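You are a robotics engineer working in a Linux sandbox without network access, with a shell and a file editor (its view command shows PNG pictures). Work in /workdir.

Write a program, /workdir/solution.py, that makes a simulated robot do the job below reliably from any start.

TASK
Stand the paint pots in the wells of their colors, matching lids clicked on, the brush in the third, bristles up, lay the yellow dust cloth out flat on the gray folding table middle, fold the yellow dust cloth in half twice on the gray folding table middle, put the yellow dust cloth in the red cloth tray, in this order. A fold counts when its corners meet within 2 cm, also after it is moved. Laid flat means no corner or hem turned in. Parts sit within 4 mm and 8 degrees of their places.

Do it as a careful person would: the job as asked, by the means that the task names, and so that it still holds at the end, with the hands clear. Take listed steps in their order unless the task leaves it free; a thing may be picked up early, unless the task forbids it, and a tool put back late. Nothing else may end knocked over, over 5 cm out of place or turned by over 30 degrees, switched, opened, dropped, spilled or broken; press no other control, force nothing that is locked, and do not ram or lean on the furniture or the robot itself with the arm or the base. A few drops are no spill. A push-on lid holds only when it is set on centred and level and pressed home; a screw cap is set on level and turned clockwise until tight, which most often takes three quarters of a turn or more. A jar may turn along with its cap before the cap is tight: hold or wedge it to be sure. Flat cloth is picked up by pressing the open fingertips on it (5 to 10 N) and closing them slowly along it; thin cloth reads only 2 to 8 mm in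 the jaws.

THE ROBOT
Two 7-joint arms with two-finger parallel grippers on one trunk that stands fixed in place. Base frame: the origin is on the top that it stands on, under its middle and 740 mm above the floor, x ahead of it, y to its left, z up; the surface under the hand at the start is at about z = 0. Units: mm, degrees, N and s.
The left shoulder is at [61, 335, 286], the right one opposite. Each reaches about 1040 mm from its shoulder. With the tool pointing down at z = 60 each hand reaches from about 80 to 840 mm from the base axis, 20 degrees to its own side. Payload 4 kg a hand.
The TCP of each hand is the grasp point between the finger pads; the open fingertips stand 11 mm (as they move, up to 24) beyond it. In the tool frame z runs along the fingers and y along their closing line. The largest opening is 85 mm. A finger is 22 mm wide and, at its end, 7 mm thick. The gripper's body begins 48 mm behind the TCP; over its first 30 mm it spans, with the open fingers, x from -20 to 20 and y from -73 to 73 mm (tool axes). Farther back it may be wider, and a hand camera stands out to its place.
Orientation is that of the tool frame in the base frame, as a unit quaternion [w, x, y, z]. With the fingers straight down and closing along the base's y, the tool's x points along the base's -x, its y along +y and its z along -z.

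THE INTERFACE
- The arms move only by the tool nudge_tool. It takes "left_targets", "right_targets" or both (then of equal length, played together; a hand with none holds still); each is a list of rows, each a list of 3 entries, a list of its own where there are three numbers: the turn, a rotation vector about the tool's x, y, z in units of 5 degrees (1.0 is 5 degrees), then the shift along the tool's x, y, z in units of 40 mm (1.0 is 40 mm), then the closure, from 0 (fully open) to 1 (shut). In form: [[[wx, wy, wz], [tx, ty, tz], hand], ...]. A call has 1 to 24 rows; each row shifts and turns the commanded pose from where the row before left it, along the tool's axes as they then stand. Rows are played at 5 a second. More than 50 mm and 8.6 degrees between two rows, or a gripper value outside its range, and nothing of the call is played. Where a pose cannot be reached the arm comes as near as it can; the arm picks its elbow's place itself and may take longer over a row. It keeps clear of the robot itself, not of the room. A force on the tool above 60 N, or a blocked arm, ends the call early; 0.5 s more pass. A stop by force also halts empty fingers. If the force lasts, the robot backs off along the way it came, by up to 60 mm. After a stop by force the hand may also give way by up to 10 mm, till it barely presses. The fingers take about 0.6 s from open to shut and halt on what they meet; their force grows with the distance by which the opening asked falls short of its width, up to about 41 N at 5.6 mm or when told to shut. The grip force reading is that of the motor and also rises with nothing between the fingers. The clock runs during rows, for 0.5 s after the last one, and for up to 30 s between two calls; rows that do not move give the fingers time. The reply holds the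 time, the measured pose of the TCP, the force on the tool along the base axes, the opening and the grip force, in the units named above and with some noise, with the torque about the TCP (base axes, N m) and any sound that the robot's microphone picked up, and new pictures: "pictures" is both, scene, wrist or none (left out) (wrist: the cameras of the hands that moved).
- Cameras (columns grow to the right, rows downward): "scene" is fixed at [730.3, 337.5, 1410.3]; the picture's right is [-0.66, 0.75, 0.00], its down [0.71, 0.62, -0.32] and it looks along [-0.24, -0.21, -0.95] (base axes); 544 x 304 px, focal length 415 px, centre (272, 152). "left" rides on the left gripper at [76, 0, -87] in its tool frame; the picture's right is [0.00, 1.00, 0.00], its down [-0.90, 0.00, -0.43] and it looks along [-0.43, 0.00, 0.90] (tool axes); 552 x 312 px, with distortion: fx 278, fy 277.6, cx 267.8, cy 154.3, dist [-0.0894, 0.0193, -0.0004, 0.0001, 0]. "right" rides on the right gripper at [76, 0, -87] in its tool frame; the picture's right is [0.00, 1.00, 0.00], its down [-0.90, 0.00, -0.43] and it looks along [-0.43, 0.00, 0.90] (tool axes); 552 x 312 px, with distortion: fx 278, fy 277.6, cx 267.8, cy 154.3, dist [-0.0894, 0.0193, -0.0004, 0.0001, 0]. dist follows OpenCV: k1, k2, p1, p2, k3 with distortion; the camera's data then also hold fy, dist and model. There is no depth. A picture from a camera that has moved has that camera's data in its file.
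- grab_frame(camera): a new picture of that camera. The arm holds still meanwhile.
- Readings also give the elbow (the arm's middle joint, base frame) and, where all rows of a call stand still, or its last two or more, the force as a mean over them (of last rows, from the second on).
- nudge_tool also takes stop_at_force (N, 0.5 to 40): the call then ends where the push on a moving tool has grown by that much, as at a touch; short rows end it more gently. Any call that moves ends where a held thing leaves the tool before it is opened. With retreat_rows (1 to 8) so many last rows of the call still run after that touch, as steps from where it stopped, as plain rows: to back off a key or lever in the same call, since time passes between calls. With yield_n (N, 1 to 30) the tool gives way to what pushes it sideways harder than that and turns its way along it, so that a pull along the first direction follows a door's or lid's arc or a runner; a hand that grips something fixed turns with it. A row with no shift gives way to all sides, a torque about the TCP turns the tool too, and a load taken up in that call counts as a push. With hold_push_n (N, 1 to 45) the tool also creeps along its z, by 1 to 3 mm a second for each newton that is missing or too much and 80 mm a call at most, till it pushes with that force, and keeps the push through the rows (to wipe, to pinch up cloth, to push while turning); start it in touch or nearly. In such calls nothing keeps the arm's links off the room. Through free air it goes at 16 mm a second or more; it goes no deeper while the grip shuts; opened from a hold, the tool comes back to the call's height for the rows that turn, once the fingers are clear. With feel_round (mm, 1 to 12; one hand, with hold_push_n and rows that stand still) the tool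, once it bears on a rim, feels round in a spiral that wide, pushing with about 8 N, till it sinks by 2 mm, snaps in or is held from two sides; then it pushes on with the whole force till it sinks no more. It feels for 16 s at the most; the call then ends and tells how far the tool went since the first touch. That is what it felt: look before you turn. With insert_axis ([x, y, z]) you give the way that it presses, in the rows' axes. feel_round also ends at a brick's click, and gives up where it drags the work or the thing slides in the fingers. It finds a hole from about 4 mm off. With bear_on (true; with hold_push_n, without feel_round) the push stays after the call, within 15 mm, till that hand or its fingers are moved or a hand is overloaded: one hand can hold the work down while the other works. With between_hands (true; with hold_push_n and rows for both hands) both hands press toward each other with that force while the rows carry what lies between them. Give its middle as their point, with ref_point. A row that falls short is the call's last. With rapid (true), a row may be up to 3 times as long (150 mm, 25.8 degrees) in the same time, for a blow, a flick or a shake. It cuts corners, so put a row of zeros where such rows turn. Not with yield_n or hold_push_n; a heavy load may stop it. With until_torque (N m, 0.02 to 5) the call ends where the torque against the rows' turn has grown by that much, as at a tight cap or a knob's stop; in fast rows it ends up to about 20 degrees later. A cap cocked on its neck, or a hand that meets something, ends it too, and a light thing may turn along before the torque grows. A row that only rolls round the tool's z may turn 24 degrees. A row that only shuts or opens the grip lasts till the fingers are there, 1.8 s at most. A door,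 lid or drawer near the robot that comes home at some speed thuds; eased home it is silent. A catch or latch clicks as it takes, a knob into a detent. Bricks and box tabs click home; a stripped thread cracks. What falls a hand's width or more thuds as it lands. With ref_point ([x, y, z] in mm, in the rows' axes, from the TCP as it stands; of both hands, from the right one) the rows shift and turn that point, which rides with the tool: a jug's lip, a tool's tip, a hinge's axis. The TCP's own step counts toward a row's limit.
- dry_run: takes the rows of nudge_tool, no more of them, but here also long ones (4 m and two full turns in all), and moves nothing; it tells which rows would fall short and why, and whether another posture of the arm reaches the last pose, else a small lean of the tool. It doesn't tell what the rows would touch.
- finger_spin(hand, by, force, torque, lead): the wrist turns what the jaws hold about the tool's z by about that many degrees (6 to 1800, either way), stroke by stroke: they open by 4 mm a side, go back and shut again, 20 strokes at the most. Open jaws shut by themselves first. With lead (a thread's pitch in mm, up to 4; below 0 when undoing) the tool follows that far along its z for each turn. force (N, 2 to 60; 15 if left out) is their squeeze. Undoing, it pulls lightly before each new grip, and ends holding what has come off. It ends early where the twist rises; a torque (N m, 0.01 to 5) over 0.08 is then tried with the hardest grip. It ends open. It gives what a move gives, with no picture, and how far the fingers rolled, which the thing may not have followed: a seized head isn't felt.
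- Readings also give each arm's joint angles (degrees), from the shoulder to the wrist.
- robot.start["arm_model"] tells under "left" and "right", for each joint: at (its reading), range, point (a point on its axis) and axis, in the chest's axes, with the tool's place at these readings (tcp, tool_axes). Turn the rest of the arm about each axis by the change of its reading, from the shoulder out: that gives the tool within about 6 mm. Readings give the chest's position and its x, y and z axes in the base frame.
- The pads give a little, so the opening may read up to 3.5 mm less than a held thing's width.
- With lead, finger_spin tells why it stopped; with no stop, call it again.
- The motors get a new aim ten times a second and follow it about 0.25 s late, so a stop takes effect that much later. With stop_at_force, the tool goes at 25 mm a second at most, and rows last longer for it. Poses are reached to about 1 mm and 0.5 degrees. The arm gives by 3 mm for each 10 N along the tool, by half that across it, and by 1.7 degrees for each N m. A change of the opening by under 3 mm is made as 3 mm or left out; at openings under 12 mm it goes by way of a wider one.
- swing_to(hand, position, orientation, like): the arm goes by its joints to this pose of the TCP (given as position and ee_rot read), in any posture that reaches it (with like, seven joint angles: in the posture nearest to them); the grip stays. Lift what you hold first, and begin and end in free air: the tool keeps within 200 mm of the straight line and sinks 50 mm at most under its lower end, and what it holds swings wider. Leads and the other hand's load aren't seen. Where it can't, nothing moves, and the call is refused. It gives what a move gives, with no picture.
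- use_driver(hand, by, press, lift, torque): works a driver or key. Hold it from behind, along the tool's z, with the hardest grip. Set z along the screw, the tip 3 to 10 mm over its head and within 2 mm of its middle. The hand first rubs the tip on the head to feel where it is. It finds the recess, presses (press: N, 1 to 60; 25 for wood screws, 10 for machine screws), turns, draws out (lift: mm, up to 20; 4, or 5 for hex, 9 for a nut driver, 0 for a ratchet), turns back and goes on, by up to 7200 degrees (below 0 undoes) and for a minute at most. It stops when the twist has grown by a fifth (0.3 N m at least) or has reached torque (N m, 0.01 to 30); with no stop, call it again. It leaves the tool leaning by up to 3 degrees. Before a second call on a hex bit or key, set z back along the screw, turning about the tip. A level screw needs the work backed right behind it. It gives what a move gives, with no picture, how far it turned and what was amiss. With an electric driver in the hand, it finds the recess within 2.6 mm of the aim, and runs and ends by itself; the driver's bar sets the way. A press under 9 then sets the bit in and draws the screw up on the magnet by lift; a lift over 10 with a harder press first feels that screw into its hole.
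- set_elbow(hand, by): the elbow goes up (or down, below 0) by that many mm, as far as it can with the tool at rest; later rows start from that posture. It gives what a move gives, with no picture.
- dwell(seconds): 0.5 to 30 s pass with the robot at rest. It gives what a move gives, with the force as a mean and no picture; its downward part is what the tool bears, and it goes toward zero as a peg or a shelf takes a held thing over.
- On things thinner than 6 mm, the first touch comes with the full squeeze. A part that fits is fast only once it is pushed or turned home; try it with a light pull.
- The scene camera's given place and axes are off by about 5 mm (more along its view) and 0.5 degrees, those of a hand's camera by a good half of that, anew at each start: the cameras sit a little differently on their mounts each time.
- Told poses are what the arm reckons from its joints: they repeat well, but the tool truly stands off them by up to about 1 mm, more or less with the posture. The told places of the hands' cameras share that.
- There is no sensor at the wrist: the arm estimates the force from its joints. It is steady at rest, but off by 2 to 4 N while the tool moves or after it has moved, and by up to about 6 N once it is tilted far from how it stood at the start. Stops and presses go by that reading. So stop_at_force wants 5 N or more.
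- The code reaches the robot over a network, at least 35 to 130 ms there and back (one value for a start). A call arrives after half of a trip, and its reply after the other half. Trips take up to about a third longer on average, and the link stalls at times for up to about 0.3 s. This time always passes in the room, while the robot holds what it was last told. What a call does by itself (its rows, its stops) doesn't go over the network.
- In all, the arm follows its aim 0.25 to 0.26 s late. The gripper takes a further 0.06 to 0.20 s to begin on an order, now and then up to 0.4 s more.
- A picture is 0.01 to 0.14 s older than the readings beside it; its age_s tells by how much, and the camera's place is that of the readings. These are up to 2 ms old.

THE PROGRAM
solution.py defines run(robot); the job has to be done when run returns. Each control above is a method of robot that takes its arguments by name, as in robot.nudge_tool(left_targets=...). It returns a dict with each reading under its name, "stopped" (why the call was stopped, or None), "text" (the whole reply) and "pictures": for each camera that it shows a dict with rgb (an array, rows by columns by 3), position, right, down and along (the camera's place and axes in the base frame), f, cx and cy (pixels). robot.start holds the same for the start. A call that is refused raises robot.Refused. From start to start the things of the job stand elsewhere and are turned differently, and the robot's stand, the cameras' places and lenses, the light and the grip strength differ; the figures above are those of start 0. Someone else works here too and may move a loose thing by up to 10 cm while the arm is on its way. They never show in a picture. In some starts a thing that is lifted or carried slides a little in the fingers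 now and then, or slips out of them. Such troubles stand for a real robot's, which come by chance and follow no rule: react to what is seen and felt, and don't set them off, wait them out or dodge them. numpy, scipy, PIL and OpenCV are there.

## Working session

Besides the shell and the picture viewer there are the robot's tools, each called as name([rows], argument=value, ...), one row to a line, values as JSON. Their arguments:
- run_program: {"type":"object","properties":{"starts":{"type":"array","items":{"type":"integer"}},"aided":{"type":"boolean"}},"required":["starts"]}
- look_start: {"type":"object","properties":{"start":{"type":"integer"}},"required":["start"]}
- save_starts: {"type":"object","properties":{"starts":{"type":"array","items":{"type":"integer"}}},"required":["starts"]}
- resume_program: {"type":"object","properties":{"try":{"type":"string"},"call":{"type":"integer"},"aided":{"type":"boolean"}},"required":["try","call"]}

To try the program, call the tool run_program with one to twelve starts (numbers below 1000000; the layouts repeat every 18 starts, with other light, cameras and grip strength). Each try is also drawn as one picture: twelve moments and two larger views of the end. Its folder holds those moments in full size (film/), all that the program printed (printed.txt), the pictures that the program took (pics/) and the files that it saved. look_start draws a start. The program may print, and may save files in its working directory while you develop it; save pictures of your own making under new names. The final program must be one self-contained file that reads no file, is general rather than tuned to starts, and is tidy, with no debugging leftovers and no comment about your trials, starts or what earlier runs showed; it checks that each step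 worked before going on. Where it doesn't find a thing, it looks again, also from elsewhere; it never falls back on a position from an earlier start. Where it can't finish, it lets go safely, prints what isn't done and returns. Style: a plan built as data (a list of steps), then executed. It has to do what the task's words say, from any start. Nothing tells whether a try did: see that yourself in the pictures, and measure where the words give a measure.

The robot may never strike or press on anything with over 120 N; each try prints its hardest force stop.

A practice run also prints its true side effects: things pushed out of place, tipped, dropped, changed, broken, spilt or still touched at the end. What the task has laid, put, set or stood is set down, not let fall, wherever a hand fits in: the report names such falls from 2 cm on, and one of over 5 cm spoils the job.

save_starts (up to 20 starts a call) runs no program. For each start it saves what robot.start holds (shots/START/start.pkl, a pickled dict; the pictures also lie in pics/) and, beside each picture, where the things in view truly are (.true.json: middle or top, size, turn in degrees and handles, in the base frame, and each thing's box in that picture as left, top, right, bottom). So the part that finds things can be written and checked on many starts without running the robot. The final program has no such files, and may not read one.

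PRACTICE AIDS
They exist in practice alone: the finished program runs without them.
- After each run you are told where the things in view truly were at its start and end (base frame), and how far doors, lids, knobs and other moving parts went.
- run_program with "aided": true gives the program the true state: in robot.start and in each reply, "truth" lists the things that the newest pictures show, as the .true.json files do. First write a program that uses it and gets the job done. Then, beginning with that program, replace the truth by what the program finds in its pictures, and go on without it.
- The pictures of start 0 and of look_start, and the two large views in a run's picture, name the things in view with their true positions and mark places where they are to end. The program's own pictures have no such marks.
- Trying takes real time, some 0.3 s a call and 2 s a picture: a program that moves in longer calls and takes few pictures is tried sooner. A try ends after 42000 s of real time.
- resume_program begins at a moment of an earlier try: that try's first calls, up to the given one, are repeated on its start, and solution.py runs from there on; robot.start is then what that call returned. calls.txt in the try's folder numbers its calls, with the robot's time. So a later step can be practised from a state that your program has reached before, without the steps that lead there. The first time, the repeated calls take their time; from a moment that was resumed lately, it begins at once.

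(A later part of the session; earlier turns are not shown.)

```bash
cd /workdir && cat src/a_core.py
```

```text
import contextlib
import dataclasses
import functools
import itertools
import math
import re

import cv2
import numpy as np
from scipy import ndimage, optimize
from scipy.spatial.transform import Rotation

FULL_OPEN = 85.0
CAMERA_TILT = 25.5
CAMERA_PLACE = np.array([76.0, 0.0, -87.0])
WRIST_TO_TCP = 309.5
GIVE = 0.3                      # mm that the arm gives along the tool for each newton


class Trouble(Exception):
    """A step cannot go on as planned."""


# ---------------------------------------------------------------- geometry
# A hand's pose is seven numbers: x, y, z of the TCP, the heading of the tool's x (the camera's side),
# the lean of the fingers toward the base's x and y, in degrees, and the opening.

def unit(v):
    v = np.asarray(v, float)
    return v / max(np.linalg.norm(v), 1e-9)


def apart(a, b):
    return float(np.linalg.norm(np.asarray(a)[:2] - np.asarray(b)[:2]))


def heading(degrees):
    return np.array([math.cos(math.radians(degrees)), math.sin(math.radians(degrees))])


def bearing(v):
    return math.degrees(math.atan2(v[1], v[0]))


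def wrap(degrees, period=360.0):
    return (degrees + period / 2) % period - period / 2


def across(v):
    return np.array([-v[1], v[0]])


def spun(v, degrees):
    """Vectors in the plane, turned anticlockwise."""
    c, s = heading(degrees)
    return np.asarray(v, float) @ np.array([[c, s], [-s, c]])


def pose(xy, z, yaw, lean=(0.0, 0.0), opening=FULL_OPEN):
    return np.array([xy[0], xy[1], z, yaw, lean[0], lean[1], opening], float)


def axes_of(p):
    """The tool's axes, as columns, for one pose or an array of poses."""
    flat = np.radians(np.reshape(p, (-1, 7))[:, 3:6])
    zero = np.zeros(len(flat))
    c, s = np.cos(flat[:, 0]), np.sin(flat[:, 0])
    upright = np.stack([c, s, zero, s, -c, zero, zero, zero, zero - 1], 1).reshape(-1, 3, 3)
    lean = Rotation.from_rotvec(np.c_[flat[:, 2], -flat[:, 1], zero]).as_matrix()
    return (lean @ upright).reshape(np.shape(p)[:-1] + (3, 3))


def pose_of(position, axes, near_yaw, opening):
    z = axes[:, 2]
    lean = unit(z[:2]) * math.degrees(math.acos(np.clip(-z[2], -1, 1)))
    upright = Rotation.from_rotvec([-lean[1], lean[0], 0.0], degrees=True).as_matrix() @ axes
    return pose(position, position[2], near_yaw + wrap(bearing(upright[:, 0]) - near_yaw), lean, opening)


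def moved(p, dxy=(0.0, 0.0), dz=0.0, opening=None):
    p = p + np.array([dxy[0], dxy[1], dz, 0, 0, 0, 0.0])
    if opening is not None:
        p[6] = opening
    return p


def tip_reach(opening):
    """How far the fingertips stand beyond the TCP at this opening."""
    return 24.0 - 0.935 * (56.94 - np.sqrt(57.15 ** 2 - (opening / 2 - 4.9) ** 2))


def tip_pose(xy, z, yaw, lean=(0.0, 0.0), opening=0.0):
    """The pose that puts the middle between the fingertips at this place."""
    return by_tips(pose(xy, z, yaw, lean, opening))


def by_tips(poses):
    """Poses given by the place of the fingertips, as poses of the TCP."""
    poses = np.array(poses)
    poses[..., :3] -= axes_of(poses)[..., 2] * tip_reach(poses[..., 6, None])
    return poses


def tip_of(p):
    return p[:3] + axes_of(p)[:, 2] * tip_reach(p[6])


def view_pose(xy, height, yaw, tilt=CAMERA_TILT, opening=FULL_OPEN):
    """The pose whose camera looks at this place from this height: straight down at the full tilt."""
    p = pose(np.asarray(xy)[:2] + heading(yaw) * height * math.tan(math.radians(CAMERA_TILT - tilt)),
             height, yaw, heading(yaw) * tilt, opening)
    p[:3] -= axes_of(p) @ CAMERA_PLACE
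    return p


def rows_between(a, b, step=45.0, angle=8.0):
    d = b - a
    tilt, lean = math.hypot(d[4], d[5]), max(math.hypot(a[4], a[5]), math.hypot(b[4], b[5]))
    return max(np.linalg.norm(d[:3]) / step, math.hypot(abs(d[3]) + tilt * lean / 120, tilt) / angle)


# ---------------------------------------------------------------- the arms

class Kinematics:
    """An arm's joints, worked for many postures at once."""

    def __init__(self, model, chest, chest_axes, sign):
        frame = np.array(chest_axes, float).T
        self.sign = sign
        self.rest = np.radians(model["at"])
        self.limits = np.array(model["range"], float)
        self.points = np.array(model["point"]) @ frame.T + chest
        self.axes = np.array([unit(a) for a in model["axis"]]) @ frame.T
        self.skews = np.array([np.cross(np.eye(3), a) for a in self.axes])
        self.tcp = frame @ model["tcp"] + chest
        self.tool = Rotation.from_matrix(frame @ np.array(model["tool_axes"]).T).as_matrix()
        self.foot, self.shoulder = self.points[0], self.points[1]
        self.upper = np.linalg.norm(self.points[3] - self.points[1])
        self.fore = np.linalg.norm(self.points[5] - self.points[3])

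    def forward(self, q):
        """For each posture: the TCP, the tool's axes, and each joint's point and axis."""
        rot, shift = np.tile(np.eye(3), (len(q), 1, 1)), np.zeros((len(q), 3))
        points, axes = np.empty((len(q), 7, 3)), np.empty((len(q), 7, 3))
        for i, skew in enumerate(self.skews):
            points[:, i], axes[:, i] = rot @ self.points[i] + shift, rot @ self.axes[i]
            angle = (q[:, i] - self.rest[i])[:, None, None]
            rot = rot @ (np.eye(3) + np.sin(angle) * skew + (1 - np.cos(angle)) * (skew @ skew))
            shift = points[:, i] - rot @ self.points[i]
        return rot @ self.tcp + shift, rot @ self.tool, points, axes

    def follow(self, q, poses, rounds=3):
        """The postures that the least joint motion reaches, their joints' points, and the misses in mm."""
        goal, q = axes_of(poses), q.copy()
        for left in range(rounds, -1, -1):
            tcp, tool, points, axes = self.forward(q)
            twist = np.cross(tool, goal, axis=1).sum(2) / 2
            miss = np.c_[poses[:, :3] - tcp, 200 * twist]
            size = np.linalg.norm(miss, axis=1)
            if not left or size.max() < 1:
                return q, points, size
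            jac = np.concatenate([np.cross(axes, tcp[:, None] - points), 200 * axes], 2)
            miss *= np.minimum(1, 120 / np.maximum(size, 1e-6))[:, None]
            q += (jac @ np.linalg.solve(jac.transpose(0, 2, 1) @ jac + 60 * np.eye(6), miss[..., None]))[..., 0]

    def upright(self, poses):
        """The postures with the elbow up that reach these poses."""
        z = axes_of(poses)[:, :, 2]
        arm = poses[:, :3] - WRIST_TO_TCP * z - self.shoulder
        span = np.clip(np.linalg.norm(arm, axis=1), abs(self.upper - self.fore) + 1, self.upper + self.fore - 1)
        azimuth = np.arctan2(arm[:, 1], arm[:, 0])
        lift = np.arctan2(np.hypot(arm[:, 0], arm[:, 1]), arm[:, 2]) - np.arccos(
            (self.upper ** 2 + span ** 2 - self.fore ** 2) / (2 * self.upper * span))
        bend = np.arccos((span ** 2 - self.upper ** 2 - self.fore ** 2) / (2 * self.upper * self.fore))
        pitch = np.arctan2(z[:, 0] * np.cos(azimuth) + z[:, 1] * np.sin(azimuth), z[:, 2]) % (2 * np.pi)
        roll = -self.sign * (np.radians(poses[:, 3]) - azimuth)
        q = np.c_[-self.sign * azimuth, lift, 0 * lift, bend, 0 * lift, pitch - lift - bend, roll]
        return self.follow(q, poses, 12)[0]


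class Hand:
    """One arm: its model, its newest readings and the pose that it was last told."""

    def __init__(self, side, start):
        self.side = side
        self.sign = 1 if side == "left" else -1
        self.model = Kinematics(start["arm_model"][side], np.array(start["chest position"]), start["chest axes"],
                                self.sign)
        self.read(start)
        self.aim = moved(self.pose, opening=FULL_OPEN)

    def read(self, reply):
        def get(name):
            return np.array(reply[f"{self.side}_{name}"], float)

        w, x, y, z = get("ee_rot")
        self.joints = np.radians(get("joint angles"))
        self.force = get("wrist_force")
        self.opening = float(get("gripper_width"))
        rolled = self.joints.copy()
        rolled[[4, 6]] = 0
        axes = self.model.forward(rolled[None])[3][0]
        yaw = wrap(bearing(axes[5]) - 90) - self.sign * math.degrees(
            self.joints[6] + self.joints[4] * math.cos(self.joints[5]))
        self.pose = pose_of(get("position"), Rotation.from_quat([x, y, z, w]).as_matrix(), yaw, self.opening)

    def outward(self, xy):
        """The heading from the shoulder to this place: the middle of the wrist's range there."""
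        return bearing(np.asarray(xy)[:2] - self.model.shoulder[:2])

    def yaws(self, xy, yaw, period=180.0):
        """The headings, whole periods from this one, that lie in the wrist's range at this place."""
        middle = self.outward(xy)
        first = middle + wrap(yaw - middle, period)
        count = int(180 / period) + 1
        return [first + k * period for k in range(-count, count + 1) if abs(first + k * period - middle) < 165]


class Path:
    """Rows for one hand or both, gathered before they are played."""

    def __init__(self, *hands):
        self.hands = hands
        self.rows = {hand: [hand.aim] for hand in hands}

    def ends(self):
        return [self.rows[hand][-1] for hand in self.hands]

    def to(self, *goals, speed=220.0, rows=1):
        """Straight on to one pose for each hand, at most at this speed in mm/s."""
        count = max([rows] + [math.ceil(rows_between(a, b, speed / 5) - 1e-6) for a, b in zip(self.ends(), goals)])
        for hand, start, goal in zip(self.hands, self.ends(), goals):
            self.rows[hand] += [start + (goal - start) * i / count for i in range(1, count + 1)]
        return self

    def through(self, keys, speed=220.0):
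        """On through a list of poses for each hand, without halting at them."""
        keys = np.array([np.vstack([start, way]) for start, way in zip(self.ends(), keys)])
        legs = [max(rows_between(a, b, speed / 5) for a, b in zip(keys[:, i], keys[:, i + 1])) + 1e-6
                for i in range(keys.shape[1] - 1)]
        marks = np.r_[0, np.cumsum(legs)]
        times = np.linspace(0, marks[-1], math.ceil(marks[-1]) + 1)[1:]
        for hand, way in zip(self.hands, keys):
            self.rows[hand] += list(np.array([np.interp(times, marks, column) for column in way.T]).T)
        return self

    def up(self, dz, **how):
        return self.to(*[moved(p, dz=dz) for p in self.ends()], **how)

    def grip(self, opening, rows=1):
        return self.to(*[moved(p, opening=opening) for p in self.ends()], rows=rows)

    def wait(self, rows):
        return self.to(*self.ends(), rows=rows)
```

```bash
cd /workdir && cat src/b_plan.py
```

```text
# ---------------------------------------------------------------- rehearsing a motion

FORBIDDEN = 100.0               # the cost from which a way is not gone
SAFE_HEIGHT = 130.0             # fingertips this high pass over all that stands on the table
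SWING_HEIGHT = 180.0            # and from this height they do so in a swing, which may sink

# Balls that cover the hand, in the tool's axes: x, y when shut, y gained for each mm of opening, z, radius.
FINGER_BALLS = np.array([(x, s * y, s * 0.5, z, r) for s in (-1, 1) for x, y, z, r in (
    (-6, 3, -5, 5), (6, 3, -5, 5), (-5, 5, -18, 7), (5, 5, -18, 7), (0, 9, -32, 11), (0, 16, -48, 15))])
PALM_BALLS = np.array([(0, -41, -0.14, -68, 22), (0, 41, 0.14, -68, 22), (0, 0, 0, -75, 28), (0, 0, 0, -115, 44),
                       (0, 0, 0, -160, 46), (0, 0, 0, -210, 46), (0, 0, 0, -260, 48), (0, 0, 0, -310, 54),
                       (78, 0, 0, -97, 33), (45, 0, 0, -120, 30)])
HAND_BALLS = np.vstack([FINGER_BALLS, PALM_BALLS])
COLUMN_HEIGHTS = np.arange(30.0, 300, 50)
BALL_RADII = np.r_[HAND_BALLS[:, 4], [48.0] * 4, [54.0] * 6, [52.0] * len(COLUMN_HEIGHTS)]
OUTER = slice(0, len(HAND_BALLS))
COARSE = np.r_[4, 10, len(FINGER_BALLS):len(BALL_RADII)]
COARSE_RADII = BALL_RADII[COARSE] + np.r_[18, 18, [0] * (len(COARSE) - 2)]
# The robot's own middle: its foot, the plate on it, the mast and the head.
TRUNK_BALLS = np.array([(0, 0, 15, 54), (45, 0, 98, 36), (0, 0, 98, 40), (-50, 0, 98, 40), (-100, 0, 98, 45)]
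                       + [(-0.27 * z, 0, 100 + z, 32) for z in range(40, 800, 45)] + [(-220, 0, 950, 130)], float)


def hand_balls(poses):
    opening = poses[..., 6, None]
    z = HAND_BALLS[:, 3] + (np.arange(len(HAND_BALLS)) < len(FINGER_BALLS)) * tip_reach(opening)
    local = np.stack([HAND_BALLS[:, 0] + 0 * z, HAND_BALLS[:, 1] + HAND_BALLS[:, 2] * opening, z], -1)
    return poses[..., None, :3] + local @ np.swapaxes(axes_of(poses), -1, -2)


def arm_balls(model, poses, points):
    shoulder, elbow, wrist = (points[..., i, None, :] for i in (1, 3, 5))
    column = np.c_[np.tile(model.foot[:2], (len(COLUMN_HEIGHTS), 1)), COLUMN_HEIGHTS]
    return np.concatenate([hand_balls(poses),
                           wrist + (elbow - wrist) * np.linspace(0.2, 0.8, 4)[:, None],
                           elbow + (shoulder - elbow) * np.linspace(0, 0.85, 6)[:, None],
                           np.broadcast_to(column, poses.shape[:-1] + column.shape)], -2)


def gap_between(a, a_radii, b, b_radii):
    """The least gap between two sets of balls, over all leading axes."""
    square = (a ** 2).sum(-1)[..., :, None] + (b ** 2).sum(-1)[..., None, :] - 2 * a @ np.swapaxes(b, -1, -2)
    return (np.sqrt(np.maximum(square, 0)) - a_radii[:, None] - b_radii).min((-1, -2))


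def block(a, b, radius, height):
    """Something that stands on the table: a line in the plane, a radius round it, and its height."""
    return np.array([a[0], a[1], b[0], b[1], radius, height], float)


def table_top(left_edge):
    return block((-1e4, left_edge - 1e5), (1e4, left_edge - 1e5), 1e5, 0)


def plan_gap(xy, blocks):
    """How far each point lies from each block's outline, seen from above."""
    start, line = blocks[:, :2], blocks[:, 2:4] - blocks[:, :2]
    offset = np.asarray(xy)[..., None, :2] - start
    along = np.clip((offset * line).sum(-1) / np.maximum((line ** 2).sum(-1), 1e-9), 0, 1)
    return np.linalg.norm(offset - along[..., None] * line, axis=-1) - blocks[:, 4]


def block_gap(balls, radii, blocks):
    if not len(blocks):
        return np.full(balls.shape[:-2], 1e3)
    blocks = np.array(blocks)
    side, above = plan_gap(balls, blocks), balls[..., 2, None] - blocks[:, 5]
    gap = np.hypot(np.maximum(side, 0), np.maximum(above, 0)) + np.minimum(np.maximum(side, above), 0)
    return (gap - radii[:, None]).min((-1, -2))


def squeeze(margin, hard, easy):
    """A cost that is nothing with an easy margin, 1 at the hard limit and forbidding beyond it."""
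    short = np.maximum(easy - margin, 0) / (easy - hard)
    return np.where(margin < hard, FORBIDDEN * short, short ** 2)


LEANS = np.array([[(x, y) for y in range(-40, 41, 8)] for x in range(-32, 33, 8)], float)


def lean_strains(hand, tips, leans):
    """How hard it comes to the arm to have its fingertips at each place with each of that place's leans."""
    angle = np.radians(np.linalg.norm(leans, axis=-1, keepdims=True))
    back = np.concatenate([-np.radians(leans) * np.sinc(angle / np.pi), np.cos(angle)], -1)
    arm = tips[:, None, None] + back * (WRIST_TO_TCP + 24) - hand.model.shoulder
    span, aside = np.linalg.norm(arm, axis=-1), np.linalg.norm(arm[..., :2], axis=-1)
    trunk = gap_between(tips[:, None, None, None] + back[..., None, :] * np.array([[110.0], [220.0], [330.0]]),
                        np.full(3, 52.0), TRUNK_BALLS[:9, :3], TRUNK_BALLS[:9, 3])
    return sum((np.maximum(short, 0) / scale) ** 2 for short, scale in (
        (280 - span, 14), (span - 695, 14), (190 - aside, 40), (35 - trunk, 12), (angle[..., 0] - 0.72, 0.03)))


def easy_leans(tips, wishes):
    """For each hand and place of its fingertips, a lean near the wished one that keeps the arm at ease.

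    Hands that are near each other splay apart, and lean alike along the line between them."""
    first, last = (tips[hand][:, :2] for hand in (list(tips)[0], list(tips)[-1]))
    span = np.linalg.norm(last - first, axis=1)[:, None, None, None]
    line = np.where(span > 1, (last - first)[:, None, None] / np.maximum(span, 1), [1.0, 0.0])
    grid = LEANS[..., :1] * line + LEANS[..., 1:] * line[..., ::-1] * [-1, 1]
    costs, splays = {}, {}
    for hand, side in zip(tips, (1, -1)):
        splays[hand] = line * side * np.clip((160 - span) / 6, 0, 12) * (span > 1)
        costs[hand] = lean_strains(hand, tips[hand], grid + splays[hand]) \
            + ((grid - wishes[:, None, None]) ** 2).sum(-1) / 15 ** 2
    shared = sum(cost.min(2, keepdims=True) for cost in costs.values())
    leans = {}
    for hand, cost in costs.items():
        cost = np.where(span[..., 0] < 200, cost - cost.min(2, keepdims=True) + shared, cost)
        weight = np.exp(-4 * (cost - cost.min((1, 2), keepdims=True)))[..., None]
        leans[hand] = (weight * grid).sum((1, 2)) / weight.sum((1, 2)) + splays[hand][:, 0, 0]
    return leans


class Rehearsal:
    """Ways that one hand might go, each a list of key poses, tried on the arm's model."""

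    def __init__(self, hand, ways, blocks, from_here=False, steps=3, leaving=False):
        self.ways = np.array(ways)
        model = hand.model
        share = np.arange(1, steps + 1)[:, None] / steps
        legs = self.ways[:, :-1, None] + np.diff(self.ways, axis=1)[:, :, None] * share
        poses = np.concatenate([self.ways[:, :1], legs.reshape(len(ways), -1, 7)], 1)
        q = np.tile(hand.joints, (len(ways), 1)) if from_here else model.upright(poses[:, 0])
        joints, points, misses = [], [], []
        poses = poses[:, int(leaving):]
        for i in range(poses.shape[1]):
            q, at, miss = model.follow(q, poses[:, i], 6)
            joints.append(q), points.append(at), misses.append(miss)
        self.joints = np.degrees(np.stack(joints, 1))
        balls = arm_balls(model, poses, np.stack(points, 1))
        self.balls = balls[:, :, COARSE]
        room = np.minimum(self.joints - model.limits[:, 0], model.limits[:, 1] - self.joints).min(1)
        own = len(BALL_RADII) - len(COLUMN_HEIGHTS) - 1
        self.parts = {
            "reach": squeeze(-np.max(misses, 0), -6.0, -2.0),
            "joints": squeeze(room, np.array([8, 8, 8, 2.5, 8, 3, 7]), np.array([40, 30, 60, 14, 50, 15, 35])).sum(1),
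            "trunk": squeeze(gap_between(self.balls, COARSE_RADII, TRUNK_BALLS[:, :3], TRUNK_BALLS[:, 3]).min(1), 8, 35),
            "column": squeeze(gap_between(balls[:, :, OUTER], BALL_RADII[OUTER], balls[:, :, own:],
                                          BALL_RADII[own:]).min(1), 15, 45),
            "things": 3 * squeeze(block_gap(balls[:, :, OUTER], BALL_RADII[OUTER], blocks[1:]).min(1), 1.5, 14),
            "table": squeeze(block_gap(balls[:, :, len(FINGER_BALLS):own], BALL_RADII[len(FINGER_BALLS):own],
                                       blocks[:1]).min(1), 6, 20)}
        self.cost = sum(self.parts.values())

    def clear_of(self, balls):
        return squeeze(gap_between(self.balls, COARSE_RADII, balls, COARSE_RADII).min(1), 10, 45)


class Body:
    """The robot's controls."""

    def __init__(self, robot):
        self.robot = robot
        self.left, self.right = self.hands = [Hand(side, robot.start) for side in ("left", "right")]
        self.reply = robot.start
        self.heard, self.row_reached = "", 0
        self.table = table_top(1e4)
        self.things = lambda: []

    def blocks(self):
        """The table's top and then all that stands on it."""
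        return [self.table] + self.things()

    def other(self, hand):
        return self.right if hand is self.left else self.left

    def take(self, reply):
        self.reply = reply
        self.heard += reply["text"]
        for hand in self.hands:
            hand.read(reply)
        return reply["stopped"]

    @staticmethod
    def row(a, b):
        axes = axes_of(a)
        spin = Rotation.from_matrix(axes.T @ axes_of(b)).as_rotvec(degrees=True) / 5
        return [spin.tolist(), (axes.T @ (b[:3] - a[:3]) / 40).tolist(), float(np.clip(1 - b[6] / FULL_OPEN, 0, 1))]

    def play(self, path, **options):
        """Plays a path; tells why it stopped early, or None."""
        count = len(path.rows[path.hands[0]]) - 1
        for first in range(0, count, 24):
            rows = {hand: path.rows[hand][first:first + 25] for hand in path.hands}
            targets = {hand.side + "_targets": [self.row(a, b) for a, b in zip(poses, poses[1:])]
                       for hand, poses in rows.items()}
            stopped = self.take(self.robot.nudge_tool(**targets, **options))
            for hand, poses in rows.items():
                hand.aim = poses[-1]
                if stopped or "hold_push_n" in options or rows_between(hand.aim, hand.pose, 1.6, 1.0) > 1:
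                    down = axes_of(hand.pose)[:, 2]
                    load = -float(hand.force @ down)
                    hand.aim = moved(hand.pose, opening=hand.aim[6])
                    hand.aim[:3] += down * GIVE * (load if load > 4 and not stopped else 0)
            if stopped:
                row = re.search(r"row (\d+)", stopped)
                self.row_reached = min(count, first + (int(row.group(1)) if row else 24))
                return stopped
        return None

    def play_out(self, path):
        """Plays a path to its end, also where the cloth leaves a hand on the way; tells whether it did leave."""
        stopped, left = self.play(path), False
        while stopped:
            if "left the tool" not in stopped:
                raise Trouble(f"the way is barred: {stopped}")
            rest = [path.rows[hand][self.row_reached:] for hand in path.hands]
            path, left = Path(*path.hands).through(rest, 130), True
            stopped = self.play(path)
        return left

    def rate(self, ways):
        """The cost of each way. Both hands go the ways of the same number together; a hand with none rests."""
        trials = [Rehearsal(hand, ways.get(hand, [[self.rest_pose(hand)]]), self.blocks()) for hand in self.hands]
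        return trials[0].cost + trials[1].cost + 2 * trials[0].clear_of(trials[1].balls)

    def polish(self, ways, stiffness, rounds=5, count=36):
        """Searches at random for leans that make these ways easier; the fingertips keep their places.

        For each key, the stiffness is the cost of ten degrees; the first key keeps its lean. Gives the cost and the ways."""
        random = np.random.default_rng(0)
        tips = {hand: np.array([np.r_[tip_of(p), p[3:]] for p in way]) for hand, way in ways.items()}
        places = np.linspace(0, 4, len(stiffness))[:, None]
        blend = np.maximum(0, 1 - abs(places - np.arange(1, 5)))
        blend[1:, 0] = np.maximum(blend[1:, 0], places[1:, 0] < 1)
        best, spread = np.zeros((len(ways), 4, 2)), 9.0
        for _ in range(rounds):
            shape = (count,) + best.shape
            draws = best + spread * (random.normal(size=shape) * 0.6 + random.normal(size=(count, 1, 4, 2)) * 0.7) \
                * (random.random((count, 1, 4, 1)) < 0.7)
            draws[0] = best
            offsets = np.zeros((count, len(ways), len(stiffness), 7))
            offsets[..., 4:6] = blend @ draws
            tried = {hand: by_tips(keys + offsets[:, i]) for i, (hand, keys) in enumerate(tips.items())}
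            costs = self.rate(tried) + ((offsets / 10) ** 2).sum((1, 3)) @ stiffness
            i = np.argmin(costs)
            best, spread = draws[i], spread * (0.9 if costs[i] > FORBIDDEN else 0.6)
        return float(costs[i]), {hand: keys[i] for hand, keys in tried.items()}

    def swing(self, hand, goal):
        """Goes by the joints to this pose, with the elbow up; tells what hindered it, or None."""
        if tip_of(hand.aim)[2] < SWING_HEIGHT - 10:
            self.play(Path(hand).up(SWING_HEIGHT - tip_of(hand.aim)[2]))
        x, y, z, w = Rotation.from_matrix(axes_of(goal)).as_quat()
        like = np.degrees(hand.model.upright(goal[None])[0])
        try:
            stopped = self.take(self.robot.swing_to(hand=hand.side, position=goal[:3].tolist(),
                                                    orientation=[w, x, y, z], like=like.tolist()))
        except self.robot.Refused as refusal:
            return str(refusal)
        hand.aim = moved(hand.pose, opening=hand.aim[6])
        return stopped

    def rest_pose(self, hand):
        return pose((410, 450) if hand is self.left else (420, -350), 260, 5, opening=hand.aim[6])

    def routes(self, hand, goal):
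        """Ways of five keys from where the hand is to the goal: at once, early or late, over the top or by the side."""
        start, rest = hand.aim, self.rest_pose(hand)
        quarters = [start + (goal - start) * i / 4 for i in range(5)]
        bow = np.outer([0, 0.8, 1, 0.8, 0], np.eye(7)[2] * 90)
        out = np.outer([0, 0.8, 1, 0.8, 0], np.r_[heading(hand.outward(quarters[2])) * 110, np.zeros(5)])
        rest[3] = quarters[2][3]
        ways = np.array([quarters, quarters + bow, quarters + out, quarters + out + bow,
                         [start, quarters[2], goal, goal, goal], [start, start, start, quarters[2], goal],
                         [start, rest, rest, rest, goal], [start, rest, goal, goal, goal]])
        lengths = [sum(rows_between(a, b) for a, b in zip(way, way[1:])) for way in ways]
        return ways, np.array(lengths) / 25 + [0, 0.1, 0.1, 0.2, 0.3, 0.3, 0.3, 0.3]

    def best_route(self, goals):
        """The best routes of the left and the right hand to their goals, and their cost."""
        routes = [self.routes(hand, goals[hand]) for hand in self.hands]
        trials = [Rehearsal(hand, ways, self.blocks(), True, leaving=True) for hand, (ways, _) in zip(self.hands, routes)]
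        left, right = (trial.cost + (trial.joints[:, -1, 2] / 60) ** 2 + extra for trial, (_, extra) in zip(trials, routes))
        gaps = gap_between(trials[0].balls[:, None], COARSE_RADII, trials[1].balls[None], COARSE_RADII)
        total = left[:, None] + right + 2 * squeeze(gaps[:, :, 1:].min(2), 8, 45)
        i, j = np.unravel_index(np.argmin(total), total.shape)
        return (routes[0][0][i], routes[1][0][j]), float(total[i, j])

    def route(self, goals):
        """The best routes to the goals, and their cost; a hand with no goal gives way if it must."""
        ways, cost = self.best_route({hand: goals.get(hand, hand.aim) for hand in self.hands})
        if len(goals) == 1 and cost > 2:
            aside = self.best_route({hand: goals.get(hand, self.rest_pose(hand)) for hand in self.hands})
            ways, cost = min((ways, cost), (aside[0], aside[1] + 0.5), key=lambda choice: choice[1])
        return ways, cost

    def go(self, ways):
        moving = {hand: way for hand, way in zip(self.hands, ways) if np.ptp(way, axis=0).max() > 1e-6}
        return self.play(Path(*moving).through(moving.values())) if moving else None

    def draw_near(self, goals):
        """Goes a part of the way and sets the elbows right there, since they drift on long ways; tells whether it could."""
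        for shares in ((1, 0.7), (0.7, 1), (0.7, 0.7), (1, 0), (0, 1), (0.4, 0.4)):
            ways, cost = self.best_route({hand: hand.aim + (goals.get(hand, hand.aim) - hand.aim) * share
                                          for hand, share in zip(self.hands, shares)})
            if cost < 8:
                stopped = self.go(ways)
                self.raise_elbows(self.hands, 6)
                return not stopped
        return False

    def travel(self, goals):
        """Takes the hands through free air to these poses."""
        low = [hand for hand in goals if tip_of(hand.aim)[2] < SAFE_HEIGHT - 25 and apart(hand.aim, goals[hand]) > 40]
        if low:
            self.play(Path(*low).to(*[moved(hand.aim, dz=SAFE_HEIGHT - tip_of(hand.aim)[2]) for hand in low]))
        self.raise_elbows(goals, 45)
        ways, cost = self.route(goals)
        if cost >= FORBIDDEN and self.draw_near(goals):
            ways, cost = self.route(goals)
        stopped = self.go(ways) if cost < FORBIDDEN else self.swing_round(goals)
        if not stopped and not self.arrived(goals):
            stopped = self.swing_round(goals) or (None if self.arrived(goals) else "an arm fell short")
        if stopped:
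            raise Trouble(f"the way is barred: {stopped}")

    def raise_elbows(self, hands, drift):
        """Brings back up the elbows that have drifted sideways by more than so many degrees."""
        for hand in hands:
            if abs(math.degrees(hand.joints[2])) > drift:
                with contextlib.suppress(self.robot.Refused):
                    self.take(self.robot.set_elbow(hand=hand.side, by=150))

    def arrived(self, goals):
        """Whether the hands are at their goals, with the arms at ease."""
        self.raise_elbows(goals, 22)
        return all(rows_between(hand.pose, goal, 9, 5) < 1 and abs(math.degrees(hand.joints[2])) < 80
                   for hand, goal in goals.items())

    def swing_round(self, goals):
        """Reaches the goals by the joints and by way of the rest poses, where no straight route serves."""
        for hand in sorted(self.hands, key=lambda hand: -hand.sign * hand.aim[1]):
            if rows_between(hand.aim, self.rest_pose(hand)) > 0.5 or abs(math.degrees(hand.joints[2])) > 45:
                self.swing(hand, self.rest_pose(hand))
        ways, cost = self.best_route({hand: goals.get(hand, hand.aim) for hand in self.hands})
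        if cost < FORBIDDEN:
            return self.go(ways)
        for hand, goal in goals.items():
            stopped = self.swing(hand, moved(goal, dz=max(0.0, SWING_HEIGHT - tip_of(goal)[2])))
            if stopped:
                return stopped
        return self.play(Path(*goals).to(*goals.values()))
```

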